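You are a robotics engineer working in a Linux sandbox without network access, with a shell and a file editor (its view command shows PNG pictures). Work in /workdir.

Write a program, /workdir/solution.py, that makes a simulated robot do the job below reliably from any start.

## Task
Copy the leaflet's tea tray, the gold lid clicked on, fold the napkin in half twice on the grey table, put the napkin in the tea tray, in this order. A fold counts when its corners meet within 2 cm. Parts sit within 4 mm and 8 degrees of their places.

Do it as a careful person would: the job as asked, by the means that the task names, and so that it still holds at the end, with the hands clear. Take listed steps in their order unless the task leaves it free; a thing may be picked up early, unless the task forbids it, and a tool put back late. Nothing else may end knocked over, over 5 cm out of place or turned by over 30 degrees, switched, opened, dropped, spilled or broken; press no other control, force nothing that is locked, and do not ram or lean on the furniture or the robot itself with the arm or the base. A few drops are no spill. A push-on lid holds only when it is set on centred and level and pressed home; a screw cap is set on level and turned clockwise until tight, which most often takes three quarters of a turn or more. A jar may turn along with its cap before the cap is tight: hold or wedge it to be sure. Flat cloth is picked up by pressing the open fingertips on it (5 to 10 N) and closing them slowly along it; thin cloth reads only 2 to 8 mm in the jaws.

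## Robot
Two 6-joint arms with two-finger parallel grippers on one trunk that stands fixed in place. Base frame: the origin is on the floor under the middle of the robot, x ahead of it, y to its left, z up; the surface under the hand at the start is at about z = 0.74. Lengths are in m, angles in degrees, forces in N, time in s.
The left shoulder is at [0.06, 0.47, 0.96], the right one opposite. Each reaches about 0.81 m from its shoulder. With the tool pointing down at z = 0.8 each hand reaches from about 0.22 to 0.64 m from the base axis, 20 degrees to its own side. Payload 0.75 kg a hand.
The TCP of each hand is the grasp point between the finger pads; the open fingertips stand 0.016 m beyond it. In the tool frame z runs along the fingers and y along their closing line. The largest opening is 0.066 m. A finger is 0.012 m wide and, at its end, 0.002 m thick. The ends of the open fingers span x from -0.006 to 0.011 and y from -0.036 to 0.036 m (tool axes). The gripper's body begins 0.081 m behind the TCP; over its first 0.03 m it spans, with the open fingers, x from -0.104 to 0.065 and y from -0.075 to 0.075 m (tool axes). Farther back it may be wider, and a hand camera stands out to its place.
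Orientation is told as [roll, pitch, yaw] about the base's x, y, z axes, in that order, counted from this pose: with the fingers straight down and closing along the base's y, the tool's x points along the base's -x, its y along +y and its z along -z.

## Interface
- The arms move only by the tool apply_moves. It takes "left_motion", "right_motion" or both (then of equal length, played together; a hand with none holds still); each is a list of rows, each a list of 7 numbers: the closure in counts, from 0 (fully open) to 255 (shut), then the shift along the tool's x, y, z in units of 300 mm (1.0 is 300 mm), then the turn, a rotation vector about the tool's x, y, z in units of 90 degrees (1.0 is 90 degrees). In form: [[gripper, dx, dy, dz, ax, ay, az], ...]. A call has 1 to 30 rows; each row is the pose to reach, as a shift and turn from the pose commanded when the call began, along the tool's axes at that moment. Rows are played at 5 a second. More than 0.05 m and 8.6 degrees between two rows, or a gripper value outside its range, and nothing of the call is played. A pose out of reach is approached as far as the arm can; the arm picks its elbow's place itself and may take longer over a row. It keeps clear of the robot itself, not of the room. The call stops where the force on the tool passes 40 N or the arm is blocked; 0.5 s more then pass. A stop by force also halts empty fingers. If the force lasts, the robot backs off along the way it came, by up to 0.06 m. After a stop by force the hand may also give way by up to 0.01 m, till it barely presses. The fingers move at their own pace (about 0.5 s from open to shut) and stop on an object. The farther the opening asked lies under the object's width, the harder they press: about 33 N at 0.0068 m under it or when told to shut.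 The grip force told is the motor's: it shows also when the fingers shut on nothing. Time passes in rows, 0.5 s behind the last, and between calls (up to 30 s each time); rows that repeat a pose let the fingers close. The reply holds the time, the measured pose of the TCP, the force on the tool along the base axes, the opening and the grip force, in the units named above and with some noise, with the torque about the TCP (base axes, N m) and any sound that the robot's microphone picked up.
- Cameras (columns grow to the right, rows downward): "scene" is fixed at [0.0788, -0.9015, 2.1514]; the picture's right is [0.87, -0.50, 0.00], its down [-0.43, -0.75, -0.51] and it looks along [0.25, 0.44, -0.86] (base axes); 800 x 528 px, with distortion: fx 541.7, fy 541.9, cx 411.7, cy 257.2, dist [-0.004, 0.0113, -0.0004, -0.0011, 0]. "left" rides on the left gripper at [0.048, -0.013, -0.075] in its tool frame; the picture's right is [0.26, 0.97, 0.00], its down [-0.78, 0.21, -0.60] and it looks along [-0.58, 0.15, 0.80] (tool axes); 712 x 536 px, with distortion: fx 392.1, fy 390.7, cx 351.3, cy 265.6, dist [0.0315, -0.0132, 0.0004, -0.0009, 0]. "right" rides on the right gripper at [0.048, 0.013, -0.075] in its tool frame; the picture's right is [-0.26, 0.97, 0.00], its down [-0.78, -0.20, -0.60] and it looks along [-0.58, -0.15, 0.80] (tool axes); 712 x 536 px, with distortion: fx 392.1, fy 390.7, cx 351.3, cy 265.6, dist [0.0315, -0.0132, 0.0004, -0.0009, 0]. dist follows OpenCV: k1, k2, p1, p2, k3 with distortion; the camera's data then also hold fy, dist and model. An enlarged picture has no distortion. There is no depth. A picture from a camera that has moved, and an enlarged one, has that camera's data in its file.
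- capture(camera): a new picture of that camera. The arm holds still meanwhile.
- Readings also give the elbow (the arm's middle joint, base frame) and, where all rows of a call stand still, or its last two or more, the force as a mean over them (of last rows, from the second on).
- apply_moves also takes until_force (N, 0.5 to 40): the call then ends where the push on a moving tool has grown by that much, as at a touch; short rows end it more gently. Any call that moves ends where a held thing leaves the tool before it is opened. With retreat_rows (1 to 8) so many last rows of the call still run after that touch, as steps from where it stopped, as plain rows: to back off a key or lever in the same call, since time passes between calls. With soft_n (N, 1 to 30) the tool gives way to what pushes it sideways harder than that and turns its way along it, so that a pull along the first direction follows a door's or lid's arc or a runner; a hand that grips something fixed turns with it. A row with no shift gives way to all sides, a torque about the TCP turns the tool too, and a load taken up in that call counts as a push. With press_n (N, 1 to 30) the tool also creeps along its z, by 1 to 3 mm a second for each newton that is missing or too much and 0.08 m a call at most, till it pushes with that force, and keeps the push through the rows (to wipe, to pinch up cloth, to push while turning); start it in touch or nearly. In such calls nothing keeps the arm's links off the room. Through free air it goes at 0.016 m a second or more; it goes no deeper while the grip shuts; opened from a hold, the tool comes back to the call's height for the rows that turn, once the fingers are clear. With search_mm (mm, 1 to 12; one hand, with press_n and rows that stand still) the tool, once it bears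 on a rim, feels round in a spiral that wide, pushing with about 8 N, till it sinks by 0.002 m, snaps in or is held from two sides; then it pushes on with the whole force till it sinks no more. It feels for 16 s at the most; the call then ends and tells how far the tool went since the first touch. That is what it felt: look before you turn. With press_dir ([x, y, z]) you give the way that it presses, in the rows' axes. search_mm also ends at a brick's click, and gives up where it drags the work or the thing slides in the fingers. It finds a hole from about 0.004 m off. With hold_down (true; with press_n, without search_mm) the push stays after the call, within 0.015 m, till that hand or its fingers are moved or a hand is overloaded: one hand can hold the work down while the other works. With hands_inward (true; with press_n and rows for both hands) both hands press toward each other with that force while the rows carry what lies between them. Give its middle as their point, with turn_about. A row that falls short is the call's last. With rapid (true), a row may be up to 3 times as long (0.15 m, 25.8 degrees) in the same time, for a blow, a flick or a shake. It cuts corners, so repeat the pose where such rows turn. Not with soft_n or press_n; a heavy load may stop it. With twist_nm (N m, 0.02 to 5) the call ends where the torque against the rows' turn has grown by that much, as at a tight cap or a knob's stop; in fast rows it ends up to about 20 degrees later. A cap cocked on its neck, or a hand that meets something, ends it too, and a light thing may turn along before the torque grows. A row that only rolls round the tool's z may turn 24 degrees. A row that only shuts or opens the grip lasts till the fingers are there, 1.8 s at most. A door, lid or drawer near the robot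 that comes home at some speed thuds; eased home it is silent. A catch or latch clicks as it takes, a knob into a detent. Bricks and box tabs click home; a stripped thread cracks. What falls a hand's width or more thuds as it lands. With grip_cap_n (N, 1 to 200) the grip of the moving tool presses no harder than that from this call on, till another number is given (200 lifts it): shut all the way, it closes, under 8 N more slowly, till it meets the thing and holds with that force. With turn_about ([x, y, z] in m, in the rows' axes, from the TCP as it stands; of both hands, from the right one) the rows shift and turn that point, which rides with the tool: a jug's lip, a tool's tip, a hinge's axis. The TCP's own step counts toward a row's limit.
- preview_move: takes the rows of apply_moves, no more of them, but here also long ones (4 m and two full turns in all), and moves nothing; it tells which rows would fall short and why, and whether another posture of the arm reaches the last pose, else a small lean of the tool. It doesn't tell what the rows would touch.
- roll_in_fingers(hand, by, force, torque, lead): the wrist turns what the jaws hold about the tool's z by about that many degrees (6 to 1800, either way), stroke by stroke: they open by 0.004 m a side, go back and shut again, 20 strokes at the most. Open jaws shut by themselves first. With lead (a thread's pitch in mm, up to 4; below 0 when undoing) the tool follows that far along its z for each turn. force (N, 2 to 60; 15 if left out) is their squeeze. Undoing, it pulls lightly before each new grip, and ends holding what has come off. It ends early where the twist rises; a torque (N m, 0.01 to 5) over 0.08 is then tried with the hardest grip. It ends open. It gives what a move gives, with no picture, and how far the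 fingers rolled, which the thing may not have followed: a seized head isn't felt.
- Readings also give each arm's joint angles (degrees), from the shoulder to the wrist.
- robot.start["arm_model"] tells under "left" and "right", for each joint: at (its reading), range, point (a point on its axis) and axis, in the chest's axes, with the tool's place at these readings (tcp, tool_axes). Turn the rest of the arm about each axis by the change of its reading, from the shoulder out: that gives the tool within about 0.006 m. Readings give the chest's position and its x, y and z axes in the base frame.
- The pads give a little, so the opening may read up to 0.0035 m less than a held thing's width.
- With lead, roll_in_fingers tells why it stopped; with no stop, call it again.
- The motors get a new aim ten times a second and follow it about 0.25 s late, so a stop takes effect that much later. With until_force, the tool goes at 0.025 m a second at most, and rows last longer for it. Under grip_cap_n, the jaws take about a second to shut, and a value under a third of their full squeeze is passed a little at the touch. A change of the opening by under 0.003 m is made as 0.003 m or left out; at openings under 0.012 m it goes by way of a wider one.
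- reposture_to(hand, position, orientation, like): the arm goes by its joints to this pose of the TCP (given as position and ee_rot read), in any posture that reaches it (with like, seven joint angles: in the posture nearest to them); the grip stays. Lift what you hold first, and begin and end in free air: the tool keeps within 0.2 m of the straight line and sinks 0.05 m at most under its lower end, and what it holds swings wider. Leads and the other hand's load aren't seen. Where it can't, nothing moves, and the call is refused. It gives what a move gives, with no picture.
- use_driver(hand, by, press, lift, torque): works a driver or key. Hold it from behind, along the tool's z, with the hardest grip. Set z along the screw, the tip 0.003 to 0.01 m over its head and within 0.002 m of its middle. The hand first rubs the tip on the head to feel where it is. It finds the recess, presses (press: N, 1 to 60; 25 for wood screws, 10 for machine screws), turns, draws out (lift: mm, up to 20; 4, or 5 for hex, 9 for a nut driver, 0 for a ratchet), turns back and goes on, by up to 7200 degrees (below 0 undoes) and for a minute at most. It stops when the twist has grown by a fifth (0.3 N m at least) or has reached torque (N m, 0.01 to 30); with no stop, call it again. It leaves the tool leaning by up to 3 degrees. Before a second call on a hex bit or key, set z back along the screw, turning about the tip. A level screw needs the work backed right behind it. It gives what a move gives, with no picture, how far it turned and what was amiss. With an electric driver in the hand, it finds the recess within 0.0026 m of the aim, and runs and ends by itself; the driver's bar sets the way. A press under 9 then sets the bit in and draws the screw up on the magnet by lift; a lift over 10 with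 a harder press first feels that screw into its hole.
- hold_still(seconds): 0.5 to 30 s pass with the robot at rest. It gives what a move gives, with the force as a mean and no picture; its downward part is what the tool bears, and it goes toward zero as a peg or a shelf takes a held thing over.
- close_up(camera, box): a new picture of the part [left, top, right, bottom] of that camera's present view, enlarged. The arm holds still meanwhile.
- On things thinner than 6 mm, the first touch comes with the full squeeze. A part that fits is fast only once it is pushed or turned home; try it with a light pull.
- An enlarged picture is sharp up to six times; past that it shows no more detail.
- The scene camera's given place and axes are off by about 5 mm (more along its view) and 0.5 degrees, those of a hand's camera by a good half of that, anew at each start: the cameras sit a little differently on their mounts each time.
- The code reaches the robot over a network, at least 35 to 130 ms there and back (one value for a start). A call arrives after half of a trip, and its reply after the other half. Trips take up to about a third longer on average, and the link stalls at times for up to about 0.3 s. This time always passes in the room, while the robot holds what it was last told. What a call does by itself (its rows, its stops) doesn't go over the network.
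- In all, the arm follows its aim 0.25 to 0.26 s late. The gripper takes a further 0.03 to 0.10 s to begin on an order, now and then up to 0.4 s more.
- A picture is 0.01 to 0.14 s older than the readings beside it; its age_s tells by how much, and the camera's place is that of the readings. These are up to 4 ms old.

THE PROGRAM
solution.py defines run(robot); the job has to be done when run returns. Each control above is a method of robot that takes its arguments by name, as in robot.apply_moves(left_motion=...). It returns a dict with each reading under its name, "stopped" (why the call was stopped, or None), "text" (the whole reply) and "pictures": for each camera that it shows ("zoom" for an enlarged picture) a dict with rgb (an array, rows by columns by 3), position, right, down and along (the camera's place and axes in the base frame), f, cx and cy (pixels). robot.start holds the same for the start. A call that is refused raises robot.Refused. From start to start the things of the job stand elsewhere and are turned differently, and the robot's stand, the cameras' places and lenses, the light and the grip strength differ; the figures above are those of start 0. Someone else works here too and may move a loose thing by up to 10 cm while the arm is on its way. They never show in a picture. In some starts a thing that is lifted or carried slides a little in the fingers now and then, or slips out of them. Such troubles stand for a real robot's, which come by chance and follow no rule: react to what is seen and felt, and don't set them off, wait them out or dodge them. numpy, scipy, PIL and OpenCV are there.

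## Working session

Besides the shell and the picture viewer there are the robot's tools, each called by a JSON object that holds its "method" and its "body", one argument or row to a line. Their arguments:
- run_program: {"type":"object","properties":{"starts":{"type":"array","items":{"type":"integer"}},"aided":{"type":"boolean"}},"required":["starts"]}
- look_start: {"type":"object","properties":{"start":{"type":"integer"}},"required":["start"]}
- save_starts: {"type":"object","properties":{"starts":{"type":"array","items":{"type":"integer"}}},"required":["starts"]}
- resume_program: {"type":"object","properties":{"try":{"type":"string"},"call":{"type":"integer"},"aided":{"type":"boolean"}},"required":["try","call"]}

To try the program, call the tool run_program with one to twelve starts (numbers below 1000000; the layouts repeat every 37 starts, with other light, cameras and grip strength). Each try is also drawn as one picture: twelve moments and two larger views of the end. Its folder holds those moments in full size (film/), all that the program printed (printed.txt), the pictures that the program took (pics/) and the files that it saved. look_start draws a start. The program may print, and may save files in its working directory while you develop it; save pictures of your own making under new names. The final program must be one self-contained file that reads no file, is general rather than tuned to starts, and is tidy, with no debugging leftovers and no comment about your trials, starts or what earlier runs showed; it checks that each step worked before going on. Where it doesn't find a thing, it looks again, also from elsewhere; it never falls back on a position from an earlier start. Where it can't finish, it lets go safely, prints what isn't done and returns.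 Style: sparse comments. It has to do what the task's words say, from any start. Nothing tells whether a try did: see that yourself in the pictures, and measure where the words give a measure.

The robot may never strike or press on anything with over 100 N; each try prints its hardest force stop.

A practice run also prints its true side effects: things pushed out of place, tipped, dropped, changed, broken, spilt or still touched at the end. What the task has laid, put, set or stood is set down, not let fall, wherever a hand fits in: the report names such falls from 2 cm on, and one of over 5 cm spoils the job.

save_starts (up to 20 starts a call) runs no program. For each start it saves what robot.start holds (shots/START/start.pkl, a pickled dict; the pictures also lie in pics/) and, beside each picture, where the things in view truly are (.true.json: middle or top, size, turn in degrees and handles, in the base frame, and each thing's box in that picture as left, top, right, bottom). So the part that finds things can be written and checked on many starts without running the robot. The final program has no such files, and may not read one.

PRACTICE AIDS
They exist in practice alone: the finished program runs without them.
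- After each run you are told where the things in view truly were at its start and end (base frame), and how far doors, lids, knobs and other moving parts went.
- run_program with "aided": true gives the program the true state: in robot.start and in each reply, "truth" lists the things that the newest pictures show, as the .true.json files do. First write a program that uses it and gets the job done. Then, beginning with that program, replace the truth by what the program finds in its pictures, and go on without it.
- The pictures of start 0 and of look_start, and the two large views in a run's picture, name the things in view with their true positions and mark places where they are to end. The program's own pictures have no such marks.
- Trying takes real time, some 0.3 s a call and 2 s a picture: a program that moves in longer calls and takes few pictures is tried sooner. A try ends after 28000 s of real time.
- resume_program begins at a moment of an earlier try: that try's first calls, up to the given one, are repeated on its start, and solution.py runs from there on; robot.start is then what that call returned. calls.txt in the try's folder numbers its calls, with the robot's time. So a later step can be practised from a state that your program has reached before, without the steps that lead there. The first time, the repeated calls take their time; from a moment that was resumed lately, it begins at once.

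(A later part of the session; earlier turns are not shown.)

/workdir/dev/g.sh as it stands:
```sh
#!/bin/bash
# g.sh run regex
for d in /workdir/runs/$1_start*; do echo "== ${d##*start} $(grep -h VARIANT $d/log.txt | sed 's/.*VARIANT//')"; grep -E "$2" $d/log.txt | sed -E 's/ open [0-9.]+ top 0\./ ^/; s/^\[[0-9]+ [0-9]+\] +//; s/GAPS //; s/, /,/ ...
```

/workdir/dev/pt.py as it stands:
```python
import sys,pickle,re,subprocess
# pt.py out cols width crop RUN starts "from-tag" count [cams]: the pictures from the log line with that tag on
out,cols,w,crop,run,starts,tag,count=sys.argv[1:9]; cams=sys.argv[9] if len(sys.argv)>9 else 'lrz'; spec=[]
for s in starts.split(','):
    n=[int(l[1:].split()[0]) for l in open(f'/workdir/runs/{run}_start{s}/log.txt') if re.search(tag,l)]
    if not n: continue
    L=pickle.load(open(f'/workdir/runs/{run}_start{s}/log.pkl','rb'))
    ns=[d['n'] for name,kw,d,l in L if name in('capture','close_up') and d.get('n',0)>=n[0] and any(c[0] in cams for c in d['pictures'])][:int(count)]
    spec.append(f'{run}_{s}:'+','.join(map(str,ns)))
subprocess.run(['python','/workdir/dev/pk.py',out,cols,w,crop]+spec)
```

{"method": "run_program", "body": {
  "starts": [12,49,86,123,160,197,234,271,308,345,382,419],
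  "aided": true
}}

```text
start 12: the program ran to its end; ended at 155 s after 76 calls; force stops 0; side effects: none; picture: runs/037_start12/film.png
truly, at the start (base frame, m): small tea cup middle [0.302, 0.528, 0.767], turned -171.0 degrees; small tea cup middle [0.642, 0.343, 0.767], turned 64.0 degrees; honey pot middle [0.728, 0.306, 0.777], turned -121.0 degrees; honey pot lid middle [0.284, 0.393, 0.754], turned 155.0 degrees; tea caddy middle [0.428, 0.483, 0.773], turned 168.0 degrees; tea strainer middle [0.464, 0.576, 0.754], turned -94.0 degrees; caddy lid middle [0.5, 0.399, 0.748], turned -68.0 degrees; napkin middle [0.458, 0.088, 0.74], its own corners [[0.283, 0.267, 0.741], [0.283, -0.077, 0.741], [0.624, -0.084, 0.741], [0.625, 0.26, 0.741]], 100% lying open; grey table top [0.585, 0.06, 0.74], turned -90.0 degrees; tea tray top [0.396, -0.285, 0.746], turned -90.0 degrees; tea tray middle [0.44, -0.285, 0.749], turned -90.0 degrees
truly, at the end (base frame, m): small tea cup middle [0.302, 0.528, 0.767], turned -171.0 degrees; small tea cup middle [0.642, 0.343, 0.767], turned 64.0 degrees; honey pot middle [0.728, 0.306, 0.777], turned -121.0 degrees; honey pot lid middle [0.284, 0.393, 0.754], turned 155.0 degrees; tea caddy middle [0.428, 0.483, 0.773], turned 168.0 degrees; tea strainer middle [0.464, 0.576, 0.754], turned -94.0 degrees; caddy lid middle [0.5, 0.399, 0.748], turned -68.0 degrees; napkin middle [0.444, 0.028, 0.751], its own corners [[0.458, 0.126, 0.753], [0.437, 0.05, 0.741], [0.505, 0.087, 0.741], [0.485, 0.145, 0.762]], 24% lying open; grey table top [0.585, 0.06, 0.74], turned -90.0 degrees; tea tray top [0.396, -0.285, 0.746], turned -90.0 degrees; tea tray middle [0.44, -0.285, 0.749], turned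 -90.0 degrees

start 49: the program ran to its end; ended at 159 s after 78 calls; force stops 0; side effects: none; picture: runs/037_start49/film.png
truly, at the start (base frame, m): small tea cup middle [0.302, 0.528, 0.767], turned -171.0 degrees; small tea cup middle [0.642, 0.343, 0.767], turned 64.0 degrees; honey pot middle [0.728, 0.306, 0.777], turned -121.0 degrees; honey pot lid middle [0.284, 0.393, 0.754], turned 155.0 degrees; tea caddy middle [0.428, 0.483, 0.773], turned 168.0 degrees; tea strainer middle [0.464, 0.576, 0.754], turned -94.0 degrees; caddy lid middle [0.5, 0.399, 0.748], turned -68.0 degrees; napkin middle [0.458, 0.088, 0.74], its own corners [[0.283, 0.267, 0.741], [0.283, -0.077, 0.741], [0.624, -0.084, 0.741], [0.625, 0.26, 0.741]], 100% lying open; grey table top [0.585, 0.06, 0.74], turned -90.0 degrees; tea tray top [0.396, -0.285, 0.746], turned -90.0 degrees; tea tray middle [0.44, -0.285, 0.749], turned -90.0 degrees
truly, at the end (base frame, m): small tea cup middle [0.302, 0.528, 0.767], turned -171.0 degrees; small tea cup middle [0.642, 0.343, 0.767], turned 64.0 degrees; honey pot middle [0.728, 0.306, 0.777], turned -121.0 degrees; honey pot lid middle [0.284, 0.393, 0.754], turned 155.0 degrees; tea caddy middle [0.428, 0.483, 0.773], turned 168.0 degrees; tea strainer middle [0.464, 0.576, 0.754], turned -94.0 degrees; caddy lid middle [0.5, 0.399, 0.748], turned -68.0 degrees; napkin middle [0.444, 0.061, 0.751], its own corners [[0.462, 0.165, 0.746], [0.43, 0.073, 0.74], [0.468, 0.076, 0.741], [0.472, 0.173, 0.741]], 23% lying open; grey table top [0.585, 0.06, 0.74], turned -90.0 degrees; tea tray top [0.396, -0.285, 0.746], turned -90.0 degrees; tea tray middle [0.44, -0.285, 0.749], turned -90.0 degrees

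start 86: the program ran to its end; ended at 153 s after 77 calls; force stops 0; side effects: none; picture: runs/037_start86/film.png
truly, at the start (base frame, m): small tea cup middle [0.302, 0.528, 0.767], turned -171.0 degrees; small tea cup middle [0.642, 0.343, 0.767], turned 64.0 degrees; honey pot middle [0.728, 0.306, 0.777], turned -121.0 degrees; honey pot lid middle [0.284, 0.393, 0.754], turned 155.0 degrees; tea caddy middle [0.428, 0.484, 0.773], turned 168.0 degrees; tea strainer middle [0.464, 0.576, 0.754], turned -94.0 degrees; caddy lid middle [0.5, 0.4, 0.748], turned -68.0 degrees; napkin middle [0.458, 0.088, 0.74], its own corners [[0.283, 0.267, 0.741], [0.283, -0.076, 0.741], [0.624, -0.083, 0.741], [0.624, 0.26, 0.741]], 100% lying open; grey table top [0.585, 0.06, 0.74], turned -90.0 degrees; tea tray top [0.397, -0.285, 0.746], turned -90.0 degrees; tea tray middle [0.44, -0.285, 0.749], turned -90.0 degrees
truly, at the end (base frame, m): small tea cup middle [0.302, 0.528, 0.767], turned -171.0 degrees; small tea cup middle [0.642, 0.343, 0.767], turned 64.0 degrees; honey pot middle [0.728, 0.306, 0.777], turned -121.0 degrees; honey pot lid middle [0.284, 0.393, 0.754], turned 155.0 degrees; tea caddy middle [0.428, 0.484, 0.773], turned 168.0 degrees; tea strainer middle [0.464, 0.576, 0.754], turned -94.0 degrees; caddy lid middle [0.5, 0.4, 0.748], turned -68.0 degrees; napkin middle [0.449, 0.065, 0.751], its own corners [[0.48, 0.168, 0.754], [0.409, 0.096, 0.741], [0.468, 0.096, 0.741], [0.505, 0.173, 0.747]], 24% lying open; grey table top [0.585, 0.06, 0.74], turned -90.0 degrees; tea tray top [0.397, -0.285, 0.746], turned -90.0 degrees

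start 123: the program ran to its end; ended at 114 s after 48 calls; force stops 0; side effects: none; picture: runs/037_start123/film.png
truly, at the start (base frame, m): small tea cup middle [0.302, 0.528, 0.767], turned -171.0 degrees; small tea cup middle [0.642, 0.343, 0.767], turned 64.0 degrees; honey pot middle [0.728, 0.306, 0.777], turned -121.0 degrees; honey pot lid middle [0.284, 0.393, 0.754], turned 155.0 degrees; tea caddy middle [0.428, 0.483, 0.773], turned 168.0 degrees; tea strainer middle [0.464, 0.576, 0.754], turned -94.0 degrees; caddy lid middle [0.5, 0.399, 0.748], turned -68.0 degrees; napkin middle [0.458, 0.088, 0.74], its own corners [[0.283, 0.267, 0.741], [0.283, -0.077, 0.741], [0.624, -0.084, 0.741], [0.625, 0.26, 0.741]], 100% lying open; grey table top [0.585, 0.06, 0.74], turned -90.0 degrees; tea tray top [0.396, -0.285, 0.746], turned -90.0 degrees; tea tray middle [0.44, -0.285, 0.749], turned -90.0 degrees
truly, at the end (base frame, m): small tea cup middle [0.302, 0.528, 0.767], turned -171.0 degrees; small tea cup middle [0.642, 0.343, 0.767], turned 64.0 degrees; honey pot middle [0.728, 0.306, 0.777], turned -121.0 degrees; honey pot lid middle [0.284, 0.393, 0.754], turned 155.0 degrees; tea caddy middle [0.428, 0.483, 0.773], turned 168.0 degrees; tea strainer middle [0.464, 0.576, 0.754], turned -94.0 degrees; caddy lid middle [0.5, 0.399, 0.748], turned -68.0 degrees; napkin middle [0.378, 0.048, 0.742], its own corners [[0.304, 0.231, 0.741], [0.286, -0.112, 0.741], [0.292, -0.119, 0.741], [0.312, 0.224, 0.741]], 53% lying open; grey table top [0.585, 0.06, 0.74], turned -90.0 degrees; tea tray top [0.396, -0.285, 0.746], turned -90.0 degrees; tea tray middle [0.44, -0.285, 0.749], turned -90.0 degrees; tea tray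 leaflet middle [0.783, -0.22, 0.873], turned -79.0 degrees
   try: main(rec)
         ~~~~^^^^^
  File "solution.py", line 1783, in main
    mid=N.fold_again(o)
  File "solution.py", line 1734, in fold_again
    self.approach(poses, 0.053, 0.03); R.look()
    ~~~~~~~~~~~~~^^^^^^^^^^^^^^^^^^^^
  File "solution.py", line 1262, in approach
    self.bench.travel(arm, (tips - axes @ PINCH, axes))
    ~~~~~~~~~~~~~~~~~^^^^^^^^^^^^^^^^^^^^^^^^^^^^^^^^^^
  File "solution.py", line 822, in travel
    raise Trouble(f"the {arm.side} arm was stopped on its way: {reply['stopped']}")
<run_path>.Trouble: the right arm was stopped on its way: a pose was out of reach

start 160: the program ran to its end; ended at 160 s after 79 calls; force stops 0; side effects: none; picture: runs/037_start160/film.png
truly, at the start (base frame, m): small tea cup middle [0.302, 0.528, 0.767], turned -171.0 degrees; small tea cup middle [0.642, 0.343, 0.767], turned 64.0 degrees; honey pot middle [0.728, 0.306, 0.777], turned -121.0 degrees; honey pot lid middle [0.284, 0.393, 0.754], turned 155.0 degrees; tea caddy middle [0.428, 0.484, 0.773], turned 168.0 degrees; tea strainer middle [0.464, 0.576, 0.754], turned -94.0 degrees; caddy lid middle [0.5, 0.4, 0.748], turned -68.0 degrees; napkin middle [0.458, 0.088, 0.74], its own corners [[0.283, 0.267, 0.741], [0.283, -0.076, 0.741], [0.624, -0.083, 0.741], [0.624, 0.26, 0.741]], 100% lying open; grey table top [0.585, 0.06, 0.74], turned -90.0 degrees; tea tray top [0.397, -0.285, 0.746], turned -90.0 degrees; tea tray middle [0.44, -0.285, 0.749], turned -90.0 degrees
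truly, at the end (base frame, m): small tea cup middle [0.302, 0.528, 0.767], turned -171.0 degrees; small tea cup middle [0.642, 0.343, 0.767], turned 64.0 degrees; honey pot middle [0.728, 0.306, 0.777], turned -121.0 degrees; honey pot lid middle [0.284, 0.393, 0.754], turned 155.0 degrees; tea caddy middle [0.428, 0.484, 0.773], turned 168.0 degrees; tea strainer middle [0.464, 0.576, 0.754], turned -94.0 degrees; caddy lid middle [0.5, 0.4, 0.748], turned -68.0 degrees; napkin middle [0.377, -0.001, 0.744], its own corners [[0.287, 0.087, 0.741], [0.297, 0.07, 0.741], [0.303, 0.08, 0.741], [0.305, 0.087, 0.741]], 26% lying open; grey table top [0.585, 0.06, 0.74], turned -90.0 degrees; tea tray top [0.397, -0.285, 0.746], turned -90.0 degrees; tea tray middle [0.44, -0.285, 0.749], turned -90.0 degrees

start 197: the program ran to its end; ended at 147 s after 72 calls; force stops 0; side effects: none; picture: runs/037_start197/film.png
truly, at the start (base frame, m): small tea cup middle [0.302, 0.528, 0.767], turned -171.0 degrees; small tea cup middle [0.642, 0.343, 0.767], turned 64.0 degrees; honey pot middle [0.728, 0.306, 0.777], turned -121.0 degrees; honey pot lid middle [0.284, 0.393, 0.754], turned 155.0 degrees; tea caddy middle [0.428, 0.484, 0.773], turned 168.0 degrees; tea strainer middle [0.464, 0.576, 0.754], turned -94.0 degrees; caddy lid middle [0.5, 0.4, 0.748], turned -68.0 degrees; napkin middle [0.458, 0.088, 0.74], its own corners [[0.283, 0.267, 0.741], [0.283, -0.076, 0.741], [0.624, -0.083, 0.741], [0.624, 0.26, 0.741]], 100% lying open; grey table top [0.585, 0.06, 0.74], turned -90.0 degrees; tea tray top [0.397, -0.285, 0.746], turned -90.0 degrees; tea tray middle [0.44, -0.285, 0.749], turned -90.0 degrees
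truly, at the end (base frame, m): small tea cup middle [0.302, 0.528, 0.767], turned -171.0 degrees; small tea cup middle [0.642, 0.343, 0.767], turned 64.0 degrees; honey pot middle [0.728, 0.306, 0.777], turned -121.0 degrees; honey pot lid middle [0.284, 0.393, 0.754], turned 155.0 degrees; tea caddy middle [0.428, 0.484, 0.773], turned 168.0 degrees; tea strainer middle [0.464, 0.576, 0.754], turned -94.0 degrees; caddy lid middle [0.5, 0.4, 0.748], turned -68.0 degrees; napkin middle [0.443, 0.035, 0.751], its own corners [[0.466, 0.131, 0.761], [0.427, 0.078, 0.741], [0.464, 0.068, 0.741], [0.49, 0.149, 0.761]], 24% lying open; grey table top [0.585, 0.06, 0.74], turned -90.0 degrees; tea tray top [0.397, -0.285, 0.746], turned -90.0 degrees; tea tray middle [0.44, -0.285, 0.749], turned -90.0 degrees

start 234: the program ran to its end; ended at 149 s after 77 calls; force stops 0; side effects: none; picture: runs/037_start234/film.png
truly, at the start (base frame, m): small tea cup middle [0.302, 0.528, 0.767], turned -171.0 degrees; small tea cup middle [0.642, 0.343, 0.767], turned 64.0 degrees; honey pot middle [0.728, 0.306, 0.777], turned -121.0 degrees; honey pot lid middle [0.284, 0.393, 0.754], turned 155.0 degrees; tea caddy middle [0.428, 0.483, 0.773], turned 168.0 degrees; tea strainer middle [0.464, 0.576, 0.754], turned -94.0 degrees; caddy lid middle [0.5, 0.399, 0.748], turned -68.0 degrees; napkin middle [0.458, 0.088, 0.74], its own corners [[0.283, 0.267, 0.741], [0.283, -0.077, 0.741], [0.624, -0.084, 0.741], [0.625, 0.26, 0.741]], 100% lying open; grey table top [0.585, 0.06, 0.74], turned -90.0 degrees; tea tray top [0.396, -0.285, 0.746], turned -90.0 degrees; tea tray middle [0.44, -0.285, 0.749], turned -90.0 degrees
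truly, at the end (base frame, m): small tea cup middle [0.302, 0.528, 0.767], turned -171.0 degrees; small tea cup middle [0.642, 0.343, 0.767], turned 64.0 degrees; honey pot middle [0.728, 0.306, 0.777], turned -121.0 degrees; honey pot lid middle [0.284, 0.393, 0.754], turned 155.0 degrees; tea caddy middle [0.428, 0.483, 0.773], turned 168.0 degrees; tea strainer middle [0.464, 0.576, 0.754], turned -94.0 degrees; caddy lid middle [0.5, 0.399, 0.748], turned -68.0 degrees; napkin middle [0.429, 0.022, 0.754], its own corners [[0.333, 0.087, 0.741], [0.475, 0.068, 0.741], [0.448, 0.109, 0.743], [0.424, 0.122, 0.747]], 19% lying open; grey table top [0.585, 0.06, 0.74], turned -90.0 degrees; tea tray middle [0.44, -0.285, 0.749], turned -90.0 degrees

start 271: the program ran to its end; ended at 144 s after 77 calls; force stops 0; side effects: none; picture: runs/037_start271/film.png
truly, at the start (base frame, m): small tea cup middle [0.302, 0.528, 0.767], turned -171.0 degrees; small tea cup middle [0.642, 0.343, 0.767], turned 64.0 degrees; honey pot middle [0.728, 0.306, 0.777], turned -121.0 degrees; honey pot lid middle [0.284, 0.393, 0.754], turned 155.0 degrees; tea caddy middle [0.428, 0.483, 0.773], turned 168.0 degrees; tea strainer middle [0.464, 0.576, 0.754], turned -94.0 degrees; caddy lid middle [0.5, 0.399, 0.748], turned -68.0 degrees; napkin middle [0.458, 0.088, 0.74], its own corners [[0.283, 0.267, 0.741], [0.283, -0.077, 0.741], [0.624, -0.084, 0.741], [0.625, 0.26, 0.741]], 100% lying open; grey table top [0.585, 0.06, 0.74], turned -90.0 degrees; tea tray top [0.396, -0.285, 0.746], turned -90.0 degrees; tea tray middle [0.44, -0.285, 0.749], turned -90.0 degrees
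truly, at the end (base frame, m): small tea cup middle [0.302, 0.528, 0.767], turned -171.0 degrees; small tea cup middle [0.642, 0.343, 0.767], turned 64.0 degrees; honey pot middle [0.728, 0.306, 0.777], turned -121.0 degrees; honey pot lid middle [0.284, 0.393, 0.754], turned 155.0 degrees; tea caddy middle [0.428, 0.483, 0.773], turned 168.0 degrees; tea strainer middle [0.464, 0.576, 0.754], turned -94.0 degrees; caddy lid middle [0.5, 0.399, 0.748], turned -68.0 degrees; napkin middle [0.439, 0.047, 0.752], its own corners [[0.464, 0.142, 0.754], [0.415, 0.1, 0.741], [0.436, 0.088, 0.741], [0.475, 0.158, 0.746]], 22% lying open; grey table top [0.585, 0.06, 0.74], turned -90.0 degrees; tea tray top [0.396, -0.285, 0.746], turned -90.0 degrees; tea tray middle [0.44, -0.285, 0.749], turned -90.0 degrees

start 308: the program ran to its end; ended at 156 s after 77 calls; force stops 0; side effects: none; picture: runs/037_start308/film.png
truly, at the start (base frame, m): small tea cup middle [0.302, 0.528, 0.767], turned -171.0 degrees; small tea cup middle [0.642, 0.343, 0.767], turned 64.0 degrees; honey pot middle [0.728, 0.306, 0.777], turned -121.0 degrees; tea caddy middle [0.428, 0.483, 0.773], turned 168.0 degrees; tea strainer middle [0.464, 0.576, 0.754], turned -94.0 degrees; caddy lid middle [0.5, 0.399, 0.748], turned -68.0 degrees; napkin middle [0.458, 0.088, 0.74], its own corners [[0.283, 0.267, 0.741], [0.283, -0.077, 0.741], [0.624, -0.084, 0.741], [0.625, 0.26, 0.741]], 100% lying open; grey table top [0.585, 0.06, 0.74], turned -90.0 degrees; tea tray top [0.396, -0.285, 0.746], turned -90.0 degrees
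truly, at the end (base frame, m): small tea cup middle [0.302, 0.528, 0.767], turned -171.0 degrees; small tea cup middle [0.642, 0.343, 0.767], turned 64.0 degrees; honey pot middle [0.728, 0.306, 0.777], turned -121.0 degrees; honey pot lid middle [0.284, 0.393, 0.754], turned 155.0 degrees; tea caddy middle [0.428, 0.483, 0.773], turned 168.0 degrees; tea strainer middle [0.464, 0.576, 0.754], turned -94.0 degrees; caddy lid middle [0.5, 0.399, 0.748], turned -68.0 degrees; napkin middle [0.445, 0.071, 0.75], its own corners [[0.428, 0.173, 0.741], [0.419, 0.099, 0.741], [0.473, 0.096, 0.741], [0.489, 0.183, 0.741]], 27% lying open; grey table top [0.585, 0.06, 0.74], turned -90.0 degrees; tea tray top [0.396, -0.285, 0.746], turned -90.0 degrees; tea tray middle [0.44, -0.285, 0.749], turned -90.0 degrees

start 345: the program ran to its end; ended at 125 s after 53 calls; force stops 0; side effects: none; picture: runs/037_start345/film.png
truly, at the start (base frame, m): small tea cup middle [0.302, 0.528, 0.767], turned -171.0 degrees; small tea cup middle [0.642, 0.343, 0.767], turned 64.0 degrees; honey pot middle [0.728, 0.306, 0.777], turned -121.0 degrees; honey pot lid middle [0.284, 0.393, 0.754], turned 155.0 degrees; tea caddy middle [0.428, 0.483, 0.773], turned 168.0 degrees; tea strainer middle [0.464, 0.576, 0.754], turned -94.0 degrees; caddy lid middle [0.5, 0.399, 0.748], turned -68.0 degrees; napkin middle [0.458, 0.088, 0.74], its own corners [[0.283, 0.267, 0.741], [0.283, -0.077, 0.741], [0.624, -0.084, 0.741], [0.625, 0.26, 0.741]], 100% lying open; grey table top [0.585, 0.06, 0.74], turned -90.0 degrees; tea tray top [0.396, -0.285, 0.746], turned -90.0 degrees
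truly, at the end (base frame, m): small tea cup middle [0.302, 0.528, 0.767], turned -171.0 degrees; small tea cup middle [0.642, 0.343, 0.767], turned 64.0 degrees; honey pot middle [0.728, 0.306, 0.777], turned -121.0 degrees; honey pot lid middle [0.284, 0.393, 0.754], turned 155.0 degrees; tea caddy middle [0.428, 0.483, 0.773], turned 168.0 degrees; caddy lid middle [0.5, 0.399, 0.748], turned -68.0 degrees; napkin middle [0.376, 0.044, 0.742], its own corners [[0.299, 0.224, 0.742], [0.29, -0.119, 0.742], [0.296, -0.128, 0.741], [0.3, 0.216, 0.741]], 54% lying open; grey table top [0.585, 0.06, 0.74], turned -90.0 degrees; tea tray top [0.396, -0.285, 0.746], turned -90.0 degrees; tea tray middle [0.44, -0.285, 0.749], turned -90.0 degrees; tea tray leaflet middle [0.783, -0.22, 0.873], turned -79.0 degrees
   try: main(rec)
         ~~~~^^^^^
  File "solution.py", line 1783, in main
    mid=N.fold_again(o)
  File "solution.py", line 1734, in fold_again
    self.approach(poses, 0.053, 0.03); R.look()
    ~~~~~~~~~~~~~^^^^^^^^^^^^^^^^^^^^
  File "solution.py", line 1262, in approach
    self.bench.travel(arm, (tips - axes @ PINCH, axes))
    ~~~~~~~~~~~~~~~~~^^^^^^^^^^^^^^^^^^^^^^^^^^^^^^^^^^
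  File "solution.py", line 822, in travel
    raise Trouble(f"the {arm.side} arm was stopped on its way: {reply['stopped']}")
<run_path>.Trouble: the right arm was stopped on its way: a pose was out of reach

start 382: the program ran to its end; ended at 146 s after 71 calls; force stops 0; side effects: none; picture: runs/037_start382/film.png
truly, at the start (base frame, m): small tea cup middle [0.302, 0.528, 0.767], turned -171.0 degrees; small tea cup middle [0.642, 0.343, 0.767], turned 64.0 degrees; honey pot middle [0.728, 0.306, 0.777], turned -121.0 degrees; honey pot lid middle [0.284, 0.393, 0.754], turned 155.0 degrees; tea caddy middle [0.428, 0.483, 0.773], turned 168.0 degrees; tea strainer middle [0.464, 0.576, 0.754], turned -94.0 degrees; caddy lid middle [0.5, 0.399, 0.748], turned -68.0 degrees; napkin middle [0.458, 0.088, 0.74], its own corners [[0.283, 0.267, 0.741], [0.283, -0.077, 0.741], [0.624, -0.084, 0.741], [0.625, 0.26, 0.741]], 100% lying open; grey table top [0.585, 0.06, 0.74], turned -90.0 degrees; tea tray top [0.396, -0.285, 0.746], turned -90.0 degrees; tea tray middle [0.44, -0.285, 0.749], turned -90.0 degrees
truly, at the end (base frame, m): small tea cup middle [0.302, 0.528, 0.767], turned -171.0 degrees; small tea cup middle [0.642, 0.343, 0.767], turned 64.0 degrees; honey pot middle [0.728, 0.306, 0.777], turned -121.0 degrees; honey pot lid middle [0.284, 0.393, 0.754], turned 155.0 degrees; tea caddy middle [0.428, 0.483, 0.773], turned 168.0 degrees; tea strainer middle [0.464, 0.576, 0.754], turned -94.0 degrees; caddy lid middle [0.5, 0.399, 0.748], turned -68.0 degrees; napkin middle [0.381, -0.003, 0.745], its own corners [[0.297, 0.088, 0.741], [0.305, 0.067, 0.741], [0.31, 0.088, 0.741], [0.316, 0.088, 0.742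]], 26% lying open; grey table top [0.585, 0.06, 0.74], turned -90.0 degrees; tea tray top [0.396, -0.285, 0.746], turned -90.0 degrees; tea tray middle [0.44, -0.285, 0.749], turned -90.0 degrees

start 419: the program ran to its end; ended at 146 s after 77 calls; force stops 0; side effects: none; picture: runs/037_start419/film.png
truly, at the start (base frame, m): small tea cup middle [0.302, 0.528, 0.767], turned -171.0 degrees; small tea cup middle [0.642, 0.343, 0.767], turned 64.0 degrees; honey pot middle [0.728, 0.306, 0.777], turned -121.0 degrees; honey pot lid middle [0.284, 0.393, 0.754], turned 155.0 degrees; tea caddy middle [0.428, 0.483, 0.773], turned 168.0 degrees; tea strainer middle [0.464, 0.576, 0.754], turned -94.0 degrees; caddy lid middle [0.5, 0.399, 0.748], turned -68.0 degrees; napkin middle [0.458, 0.088, 0.74], its own corners [[0.283, 0.267, 0.741], [0.283, -0.077, 0.741], [0.624, -0.084, 0.741], [0.625, 0.26, 0.741]], 100% lying open; grey table top [0.585, 0.06, 0.74], turned -90.0 degrees; tea tray top [0.396, -0.285, 0.746], turned -90.0 degrees; tea tray middle [0.44, -0.285, 0.749], turned -90.0 degrees
truly, at the end (base frame, m): small tea cup middle [0.302, 0.528, 0.767], turned -171.0 degrees; small tea cup middle [0.642, 0.343, 0.767], turned 64.0 degrees; honey pot middle [0.728, 0.306, 0.777], turned -121.0 degrees; honey pot lid middle [0.284, 0.393, 0.754], turned 155.0 degrees; tea caddy middle [0.428, 0.483, 0.773], turned 168.0 degrees; tea strainer middle [0.464, 0.576, 0.754], turned -94.0 degrees; caddy lid middle [0.5, 0.399, 0.748], turned -68.0 degrees; napkin middle [0.426, 0.068, 0.748], its own corners [[0.291, 0.129, 0.741], [0.307, 0.128, 0.741], [0.452, 0.109, 0.741], [0.454, 0.154, 0.741]], 37% lying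 open; grey table top [0.585, 0.06, 0.74], turned -90.0 degrees; tea tray top [0.396, -0.285, 0.746], turned -90.0 degrees; tea tray middle [0.44, -0.285, 0.749], turned -90.0 degrees
```

```bash
cd /workdir; dev/g.sh 036 "GAPS|sep|bulge|open \[|SPREAD|Trouble|STOPPED" 120
```

```text
== * grep: /workdir/runs/036_start*/log.txt: No such file or directory
grep: /workdir/runs/036_start*/log.txt: No such file or directory
```

```bash
cd /workdir; dev/g.sh 037 "GAPS|sep|bulge|open \[|SPREAD|SHORT|STOPPED" 100 | grep -v "2 pressed\|2 hang0\|2 dragged"; python dev/pt.py dev/n061.jpg 6 320 - 037 12,49,86,160,197,234,271,308,382,419 "2 pressed" 3 r
```

```text
== 12  {'t1': 0.003, 'spin': 180, 'lean': 15, 'inset': 0.01, 't2': 0.001, 'dl': 0}
sep 2.3 [[0.2,-1.2,1.7],[-0.4,1.4,1.8]]
FOLD 1 [[5,-7,0],[9,-7,0],[-9,-343,0],[-5,-343,0]] ^756
bulge 4 crease 4 width 169 skew -6.3
call 52 SHORT right hand out of reach,approached as far as the arm can: row 1 (row 1: the arm would 
call 53 SHORT right hand out of reach,approached as far as the arm can: row 1 (row 1: the arm would 
call 54 SHORT right hand out of reach,approached as far as the arm can: row 1 (row 1: the arm would 
call 55 SHORT right hand out of reach,approached as far as the arm can: row 1 (row 1: the arm would 
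2 pinched [[3,-8,0],[9,-7,0],[-5,-341,0],[1,-340,0]] ^762
open [0.0049,0] [[-1.4,-0.2],[2.8,-1.3]]
open [0.0017,0] 1
2 hang [[-5,1,-1],[76,-2,-2],[-6,-46,1],[75,-49,0]] ^915
2 laid [[-2,17,5],[57,10,0],[-21,-76,-10],[38,-83,-15]] ^788
FOLD 2 [[27,19,9],[68,37,0],[-21,-76,-12],[20,-58,-21]] ^781
SPREAD 108
== 123  {'t1': 0.003, 'spin': 180, 'lean': 28, 'inset': 0.04, 't2': 0.001, 'dl': 0}
sep -0.9 [[-0.3,-3.3,1.8],[0.2,3.4,1.7]]
FOLD 1 [[8,-7,0],[6,-7,0],[-18,-343,0],[-20,-343,0]] ^756
bulge 14 crease 3 width 178 skew -10.3
call 48 SHORT right hand out of reach,approached as far as the arm can: row 26 (row 26: the arm woul
== 160  {'t1': 0.003, 'spin': 0, 'lean': 33, 'inset': 0.0075, 't2': 0.001, 'dl': 0}
sep 2.1 [[0.6,-2.3,2.3],[0,2,1]]
FOLD 1 [[5,-8,0],[6,-7,0],[-10,-344,0],[-9,-343,0]] ^755
bulge 7 crease 8 width 168 skew -6.3
call 58 STOPPED stopped in row 9 (left hand): the held thing left the tool; the commanded pose is no
2 pinched [[3,-6,0],[3,-1,0],[-7,-308,0],[-7,-303,0]] ^771
open [0.004,0.0047] [[0,-2],[0.9,2.3]]
open [0.0018,0.004] 0
2 hang [[18,-2,-6],[4,8,-5],[10,-24,-3],[-4,-14,-2]] ^921
2 laid [[17,1,0],[5,11,0],[10,-17,0],[-2,-7,0]] ^778
FOLD 2 [[18,0,0],[6,10,0],[10,-17,0],[-2,-7,0]] ^772
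SPREAD 19
== 197  {'t1': 0.003, 'spin': 0, 'lean': 36, 'inset': 0.016, 't2': 0.001, 'dl': 0}
sep 3.1 [[0.1,-1.7,0.7],[0.2,1.8,1]]
FOLD 1 [[5,-8,0],[7,-8,0],[-4,-344,0],[-2,-344,0]] ^755
bulge 8.5 crease 6.9 width 167 skew -4.7
2 pinched [[1,-9,-1],[5,-7,0],[-39,-324,-1],[-35,-322,0]] ^773
open [0.0059,0] [[0.3,-1.4],[2.2,1.6]]
open [0.0015,0] 0
2 hang [[-10,16,0],[57,-18,0],[-22,-43,0],[45,-77,0]] ^918
2 laid [[1,18,-1],[39,-16,-1],[-39,-59,-16],[-1,-93,-16]] ^793
FOLD 2 [[24,18,0],[37,-10,0],[-39,-53,-20],[-26,-81,-20]] ^786
SPREAD 97
== 234  {'t1': 0.0, 'spin': 180, 'lean': 15, 'inset': 0.008, 't2': 0.001, 'dl': 0}
sep -1.1 [[-0.1,0.2,1.6],[-0.1,0.3,2.2]]
FOLD 1 [[7,-7,0],[4,-7,0],[-19,-343,0],[-22,-343,0]] ^754
bulge 7.8 crease 7.5 width 168 skew -6.3
call 48 SHORT right hand out of reach,approached as far as the arm can: row 3 (row 3: the arm would 
call 51 SHORT right hand out of reach,approached as far as the arm can: row 1 (row 1: the arm would 
call 52 SHORT right hand out of reach,approached as far as the arm can: row 1 (row 1: the arm would 
call 53 SHORT right hand out of reach,approached as far as the arm can: row 1 (row 1: the arm would 
call 54 SHORT right hand out of reach,approached as far as the arm can: row 1 (row 1: the arm would 
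2 pinched [[7,-6,0],[4,-4,0],[-9,-313,0],[-12,-311,0]] ^779
open [0.005,0] [[-0,1.3],[-0.4,-0.4]]
open [0.0024,0] 1
2 hang [[36,35,0],[-36,39,0],[91,-21,0],[19,-17,0]] ^924
2 laid [[78,38,5],[-30,39,-1],[136,-10,2],[28,-9,-4]] ^784
call 67 SHORT right hand out of reach,approached as far as the arm can: row 5 (row 5: the arm would 
call 70 SHORT right hand out of reach,approached as far as the arm can: row 1 (row 1: the arm would 
FOLD 2 [[91,35,6],[-27,41,2],[142,-19,0],[24,-13,-4]] ^784
SPREAD 143
== 271  {'t1': 0.0, 'spin': 180, 'lean': 17, 'inset': 0.016, 't2': 0.001, 'dl': 0}
sep -1.2 [[1.1,0,0.6],[-0.3,0.6,1.9]]
FOLD 1 [[3,-8,-1],[4,-7,-1],[-10,-344,0],[-9,-343,0]] ^755
bulge 10 crease 9 width 170 skew -6.3
call 48 SHORT right hand out of reach,approached as far as the arm can: row 3 (row 3: the arm would 
call 51 SHORT right hand out of reach,approached as far as the arm can: row 1 (row 1: the arm would 
call 52 SHORT right hand out of reach,approached as far as the arm can: row 1 (row 1: the arm would 
call 53 SHORT right hand out of reach,approached as far as the arm can: row 1 (row 1: the arm would 
call 54 SHORT right hand out of reach,approached as far as the arm can: row 1 (row 1: the arm would 
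2 pinched [[0,-6,0],[4,-10,-1],[-8,-336,1],[-4,-340,0]] ^768
open [0.0017,0] [[0.7,-1.9],[-0.8,-1.3]]
open [0.0017,0] 0
2 hang [[-6,-2,-1],[40,-6,-1],[-17,-42,0],[29,-46,0]] ^916
2 laid [[-13,1,-8],[29,-8,0],[-45,-61,-8],[-3,-70,0]] ^787
call 67 SHORT right hand out of reach,approached as far as the arm can: row 4 (row 4: the arm would 
call 70 SHORT right hand out of reach,approached as far as the arm can: row 1 (row 1: the arm would 
FOLD 2 [[11,16,-8],[21,-12,0],[-49,-42,-13],[-39,-70,-5]] ^782
SPREAD 83
== 308  {'t1': 0.0, 'spin': 180, 'lean': 22, 'inset': 0.026, 't2': 0.001, 'dl': 0}
sep -0.1 [[1.3,-0.1,2],[0,0,2.2]]
FOLD 1 [[3,-7,-1],[5,-8,0],[-16,-343,-1],[-14,-344,0]] ^755
bulge 8.6 crease 8.8 width 168 skew -5.9
call 48 SHORT right hand out of reach,approached as far as the arm can: row 1 (row 1: the arm would 
call 51 SHORT right hand out of reach,approached as far as the arm can: row 1 (row 1: the arm would 
call 52 SHORT right hand out of reach,approached as far as the arm can: row 1 (row 1: the arm would 
call 53 SHORT right hand out of reach,approached as far as the arm can: row 1 (row 1: the arm would 
call 54 SHORT right hand out of reach,approached as far as the arm can: row 1 (row 1: the arm would 
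2 pinched [[-1,-3,-1],[5,-8,-1],[-20,-336,0],[-14,-341,0]] ^769
open [0.004,0] [[-0.9,-0.8],[1.9,1.1]]
call 58 SHORT right hand out of reach,approached as far as the arm can: row 1 (row 1: the arm would 
open [0.0018,0] 0
2 hang [[34,45,0],[54,-16,0],[13,-30,0],[33,-91,0]] ^917
call 65 SHORT right hand out of reach,approached as far as the arm can: row 6 (row 6: the arm would 
2 laid [[62,12,0],[56,1,0],[-5,-76,0],[-11,-87,0]] ^784
call 67 SHORT right hand out of reach,approached as far as the arm can: row 1 (row 1: the arm would 
call 70 SHORT right hand out of reach,approached as far as the arm can: row 1 (row 1: the arm would 
FOLD 2 [[61,10,0],[54,-3,0],[-9,-74,0],[-16,-87,0]] ^781
SPREAD 109
== 345  {'t1': 0.0, 'spin': 180, 'lean': 28, 'inset': 0.04, 't2': 0.001, 'dl': 0}
sep -0.1 [[0.2,-0.3,1.2],[0.7,1.7,1.9]]
FOLD 1 [[1,-8,-1],[6,-9,-1],[-9,-343,0],[-4,-344,0]] ^755
bulge 10.9 crease 7 width 172 skew -5.7
call 53 SHORT right hand out of reach,approached as far as the arm can: row 27 (row 27: the arm woul
== 382  {'t1': 0.0, 'spin': 0, 'lean': 33, 'inset': 0.0075, 't2': 0.001, 'dl': 0}
sep -1.2 [[0.4,-0.4,1.8],[0.1,0.6,0.8]]
FOLD 1 [[4,-8,0],[5,-8,0],[-17,-344,0],[-16,-344,0]] ^754
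bulge 8.1 crease 7.9 width 167 skew -5.6
2 pinched [[7,-5,0],[2,-5,0],[-7,-302,0],[-12,-302,0]] ^769
open [0.007,0.0076] [[1.3,-0.1],[1.1,0.4]]
open [0.0017,0.0028] 0
2 hang [[18,-1,-5],[6,5,-13],[-3,-26,6],[-15,-20,-2]] ^918
2 laid [[19,1,1],[5,22,0],[8,-21,0],[-6,0,-1]] ^778
FOLD 2 [[19,0,1],[5,21,0],[8,-21,0],[-6,0,-1]] ^775
SPREAD 23
== 419  {'t1': 0.0015, 'spin': 180, 'lean': 22, 'inset': 0.012, 't2': 0.001, 'dl': 0}
sep 1.5 [[0.3,-0.6,1.5],[-0.2,0.8,1.6]]
FOLD 1 [[39,8,0],[4,8,-1],[12,-343,1],[-23,-343,0]] ^757
bulge -5.9 crease 2.6 width 169 skew -9
call 48 SHORT right hand out of reach,approached as far as the arm can: row 1 (row 1: the arm would 
call 51 SHORT right hand out of reach,approached as far as the arm can: row 1 (row 1: the arm would 
call 52 SHORT right hand out of reach,approached as far as the arm can: row 1 (row 1: the arm would 
call 53 SHORT right hand out of reach,approached as far as the arm can: row 1 (row 1: the arm would 
call 54 SHORT right hand out of reach,approached as far as the arm can: row 1 (row 1: the arm would 
2 pinched [[41,21,0],[11,-14,-1],[12,-301,1],[-18,-336,0]] ^773
open [0.0017,0.0017] [[-1,0.8],[1.4,2.5]]
call 58 SHORT right hand out of reach,approached as far as the arm can: row 1 (row 1: the arm would 
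open [0.0017,0.0017] 0
2 hang [[145,-46,-4],[134,-80,0],[14,-12,-3],[3,-46,1]] ^915
call 65 SHORT right hand out of reach,approached as far as the arm can: row 6 (row 6: the arm would 
2 laid [[163,23,0],[146,-22,0],[16,0,0],[-1,-45,0]] ^784
call 67 SHORT right hand out of reach,approached as far as the arm can: row 1 (row 1: the arm would 
call 70 SHORT right hand out of reach,approached as far as the arm can: row 1 (row 1: the arm would 
FOLD 2 [[163,25,0],[145,-19,0],[16,-1,0],[-2,-45,0]] ^77
SPREAD 164
== 49  {'t1': 0.003, 'spin': 180, 'lean': 17, 'inset': 0.018, 't2': 0.001, 'dl': 0}
sep 5.9 [[-0.2,-1.3,1.5],[-0.5,0.5,2.1]]
FOLD 1 [[5,-7,0],[6,-7,0],[-6,-344,0],[-5,-344,0]] ^755
bulge 8.8 crease 7 width 170 skew -6.3
call 49 SHORT right hand out of reach,approached as far as the arm can: row 3 (row 3: the arm would 
call 52 SHORT right hand out of reach,approached as far as the arm can: row 1 (row 1: the arm would 
call 53 SHORT right hand out of reach,approached as far as the arm can: row 1 (row 1: the arm would 
call 54 SHORT right hand out of reach,approached as far as the arm can: row 1 (row 1: the arm would 
call 55 SHORT right hand out of reach,approached as far as the arm can: row 1 (row 1: the arm would 
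2 pinched [[2,-4,-1],[6,-9,-1],[-3,-335,0],[1,-340,0]] ^77
open [0.0088,0] [[0.6,-2.1],[0.6,-2]]
open [0.0018,0] 1
2 hang [[-2,3,-3],[48,-5,-1],[6,-69,-2],[56,-77,0]] ^917
2 laid [[8,9,-4],[42,-3,1],[-40,-89,-6],[-6,-101,-1]] ^784
call 68 SHORT right hand out of reach,approached as far as the arm can: row 4 (row 4: the arm would 
call 71 SHORT right hand out of reach,approached as far as the arm can: row 1 (row 1: the arm would 
FOLD 2 [[10,8,-5],[38,3,1],[-32,-92,-6],[-4,-97,0]] ^782
SPREAD 108
== 86  {'t1': 0.003, 'spin': 180, 'lean': 22, 'inset': 0.028, 't2': 0.001, 'dl': 0}
sep 3.3 [[0.8,-0.6,1.3],[-0.4,1.6,1.6]]
FOLD 1 [[5,-7,0],[5,-7,0],[-9,-344,0],[-9,-344,0]] ^756
bulge 8.1 crease 6.9 width 169 skew -10
call 48 SHORT right hand out of reach,approached as far as the arm can: row 2 (row 2: the arm would 
call 51 SHORT right hand out of reach,approached as far as the arm can: row 1 (row 1: the arm would 
call 52 SHORT right hand out of reach,approached as far as the arm can: row 1 (row 1: the arm would 
call 53 SHORT right hand out of reach,approached as far as the arm can: row 1 (row 1: the arm would 
call 54 SHORT right hand out of reach,approached as far as the arm can: row 1 (row 1: the arm would 
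2 pinched [[10,5,-1],[4,-11,-1],[-1,-324,0],[-7,-340,0]] ^767
open [0.0054,0] [[1.8,-0.5],[0.9,0.6]]
call 58 SHORT right hand out of reach,approached as far as the arm can: row 1 (row 1: the arm would 
open [0.0017,0] 0
2 hang [[-1,12,-1],[74,-9,-2],[-22,-69,1],[53,-90,0]] ^915
call 65 SHORT right hand out of reach,approached as far as the arm can: row 7 (row 7: the arm would 
2 laid [[24,4,-4],[64,-5,0],[-75,-70,-14],[-35,-79,-10]] ^785
call 67 SHORT right hand out of reach,approached as far as the arm can: row 1 (row 1: the arm would 
call 70 SHORT right hand out of reach,approached as far as the arm can: row 1 (row 1: the arm would 
FOLD 2 [[25,5,-7],[59,0,0],[-71,-72,-13],[-37,-77,-6]] ^788
SPREAD 123
30
```

View /workdir/dev/n061.jpg

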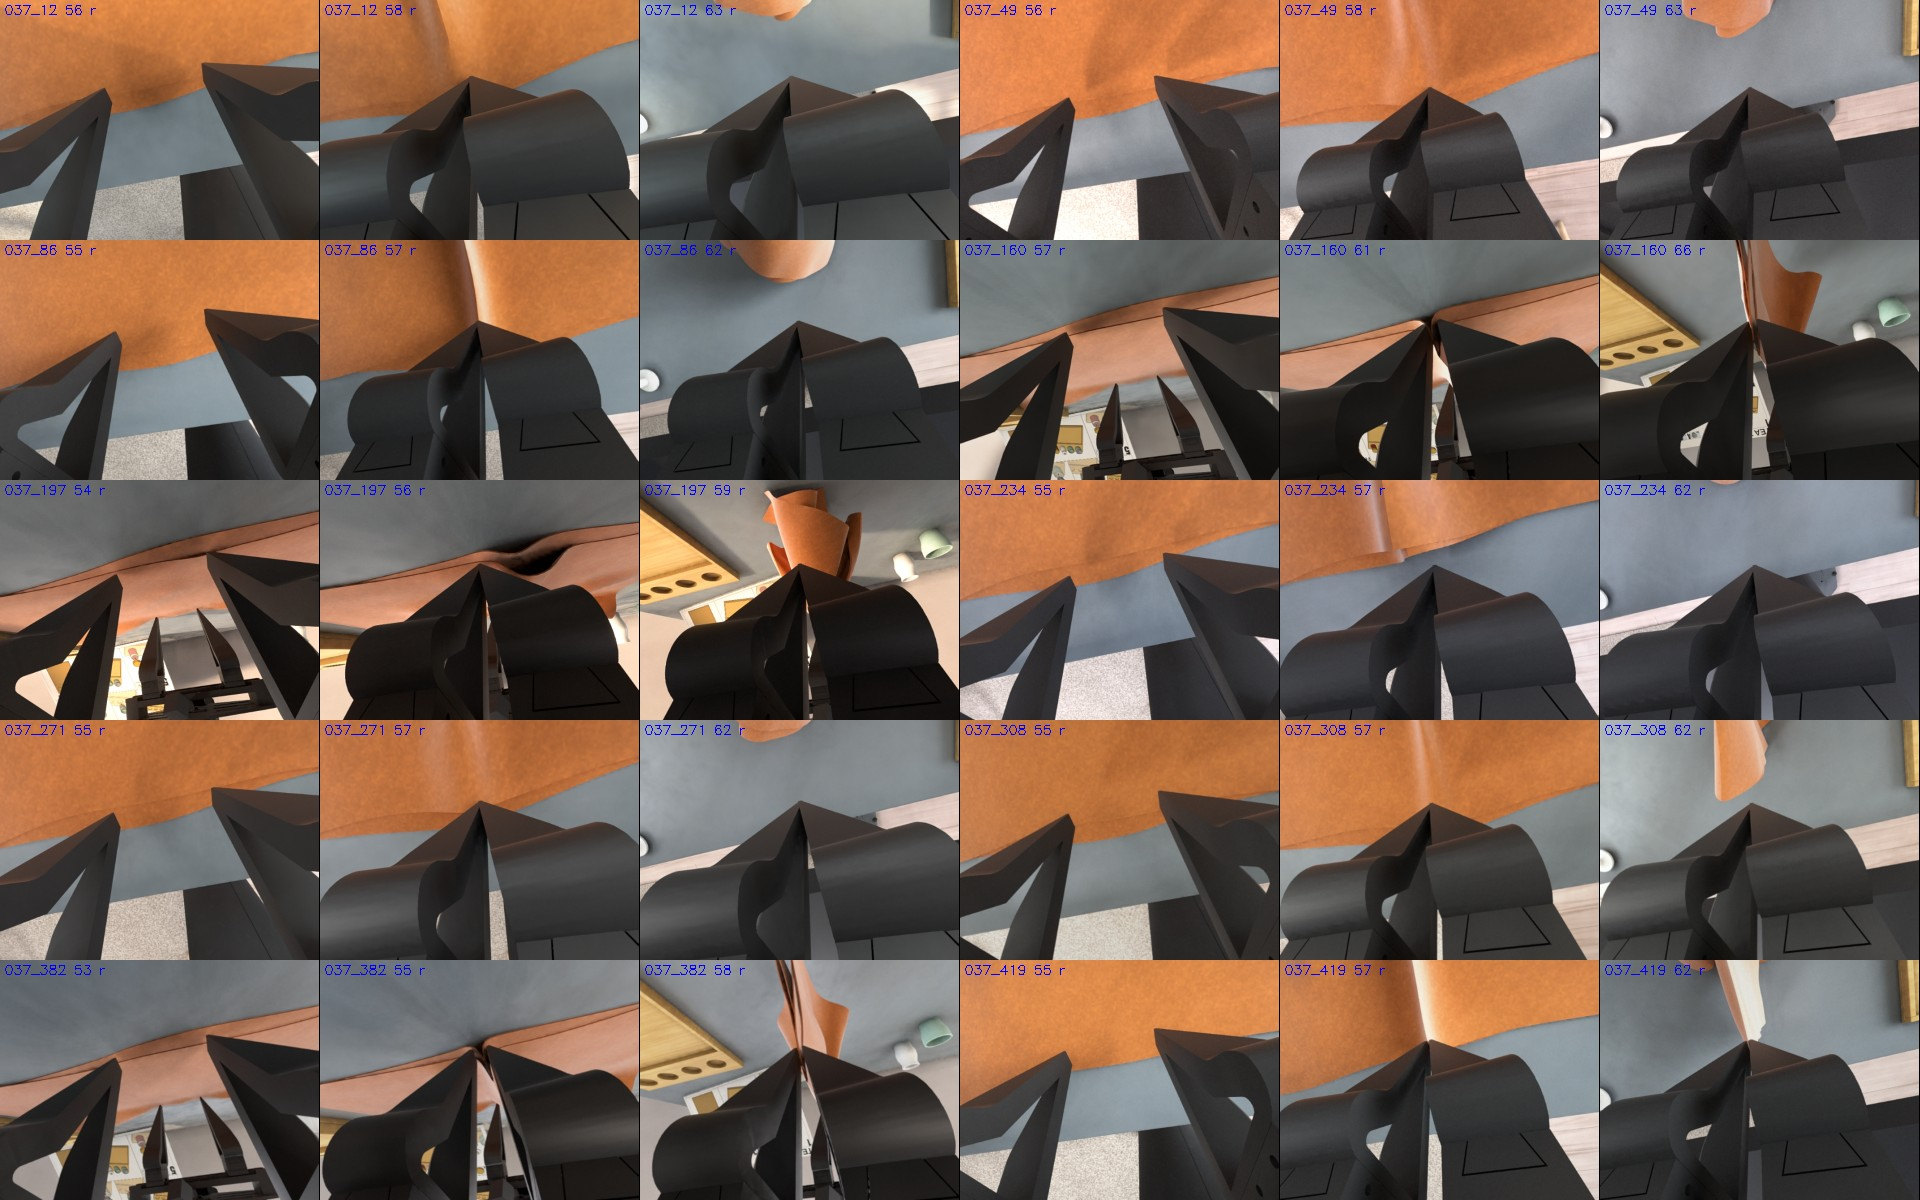

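```bash
cd /workdir; cat dev/lab.py; sed -n '/^class View/,/def sample/p' src/b_see.py; python dev/pk.py dev/n062.jpg 3 640 156,60,596,390 037_160:57,61,66 037_382:53,55,58
```

```text
import pickle,json,glob,time,sys
import numpy as np, cv2
np.set_printoptions(precision=2,suppress=True,linewidth=200)
def LOG(*a): print(*a)
for f in sorted(glob.glob('/workdir/src/[a-e]_*.py')): exec(compile(open(f).read(),f,'exec'))
NAMES={'small tea cup':CUP,'honey pot':POT,'honey pot lid':POT_LID,'tea caddy':CADDY,'caddy lid':GOLD_LID,'tea strainer':STRAINER}
def load(run):
    L=pickle.load(open(run+'/log.pkl','rb'))
    for e in L:
        for p in (e[2].get('pictures') or {}).values():
            if isinstance(p['rgb'],bytes): p['rgb']=cv2.imdecode(np.frombuffer(p['rgb'],np.uint8),1)
    return L
def true_things(s):
    T={}
    for c in ('scene','right','left'):
        for t in json.load(open(f'/workdir/shots/{s%37}/pics/000_{c}.true.json'))['things']:
            T[(t['name'],tuple(t.get('centre',[0])) if 'cup' in t['name'] else 0)]=t
    return list(T.values())
def draw(v,pts,im=None,col=(0,0,255)):
    if im is None: im=np.ascontiguousarray(v.rgb[:,:,::-1].astype(np.uint8))
    for u in v.project(pts): cv2.circle(im,(int(u[0]*8),int(u[1]*8)),8,col,-1,cv2.LINE_AA,3)
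    return im
def sheet(ims,name,cols=3,w=600):
    ims=[cv2.resize(i,(w,int(w*ims[0].shape[0]/ims[0].shape[1])),interpolation=cv2.INTER_AREA) for i in ims]
    while len(ims)%cols: ims.append(ims[0]*0)
    cv2.imwrite(name,np.vstack([np.hstack(ims[i:i+cols]) for i in range(0,len(ims),cols)]),[1,88])
class View:
    """A picture of a hand's camera, without its distortion, placed by the arm's calibration."""

    FINGER = np.array([[-1.2, -0.1, 15], [8.6, -0.1, 15], [8.6, 2.3, 15], [14.5, 14.5, -14], [21, 29, -40], [5, 45, -60],
                       [-28.2, 7.4, -60]]) / 1000

    def __init__(self, picture, arm):
        self.arm, self.joints, self.opening = arm, arm.joints(), arm.read("opening")
        self.f, self.centre = picture["f"], np.array([picture["cx"], picture["cy"]])
        lens = np.array([[self.f, 0, picture["cx"]], [0, self.f, picture["cy"]], [0, 0, 1]])
        given = lens * [[1, 1, 1], [1, picture.get("fy", self.f) / self.f, 1], [1, 1, 1]]
        size = picture["rgb"].shape[1::-1]
        maps = cv2.initUndistortRectifyMap(given, np.array(picture.get("dist", [0] * 5), float), None, lens, size, cv2.CV_32FC1)
        rgb = cv2.remap(picture["rgb"], *maps, cv2.INTER_CUBIC, borderMode=cv2.BORDER_REPLICATE)
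        self.rgb = cv2.GaussianBlur(rgb.astype(np.float32), (0, 0), 0.8)
        self.update()

    def update(self):
        self.tool = forward(self.arm.side, self.joints + self.arm.bias)
        self.eye, self.axes = compose(self.tool, self.arm.camera)
        hidden = np.zeros(self.rgb.shape[:2], np.uint8)
        for side in (1, -1):
            corners = (self.FINGER + [0, self.opening / 2, 0]) * [1, side, 1]
            cv2.fillPoly(hidden, [np.round(self.project(self.tool[0] + corners @ self.tool[1].T)).astype(np.int32)], 1)
        self.clear = cv2.dilate(hidden, np.ones((9, 9), np.uint8)) == 0
        self.clear[:3] = self.clear[-3:] = self.clear[:, :3] = self.clear[:, -3:] = False

    def project(self, points):
        local = (points - self.eye) @ self.axes
        return np.clip(local[..., :2] / np.maximum(local[..., 2:], 0.003) * self.f + self.centre, -9000, 9000)

    def sample(self, pixels):
6
```

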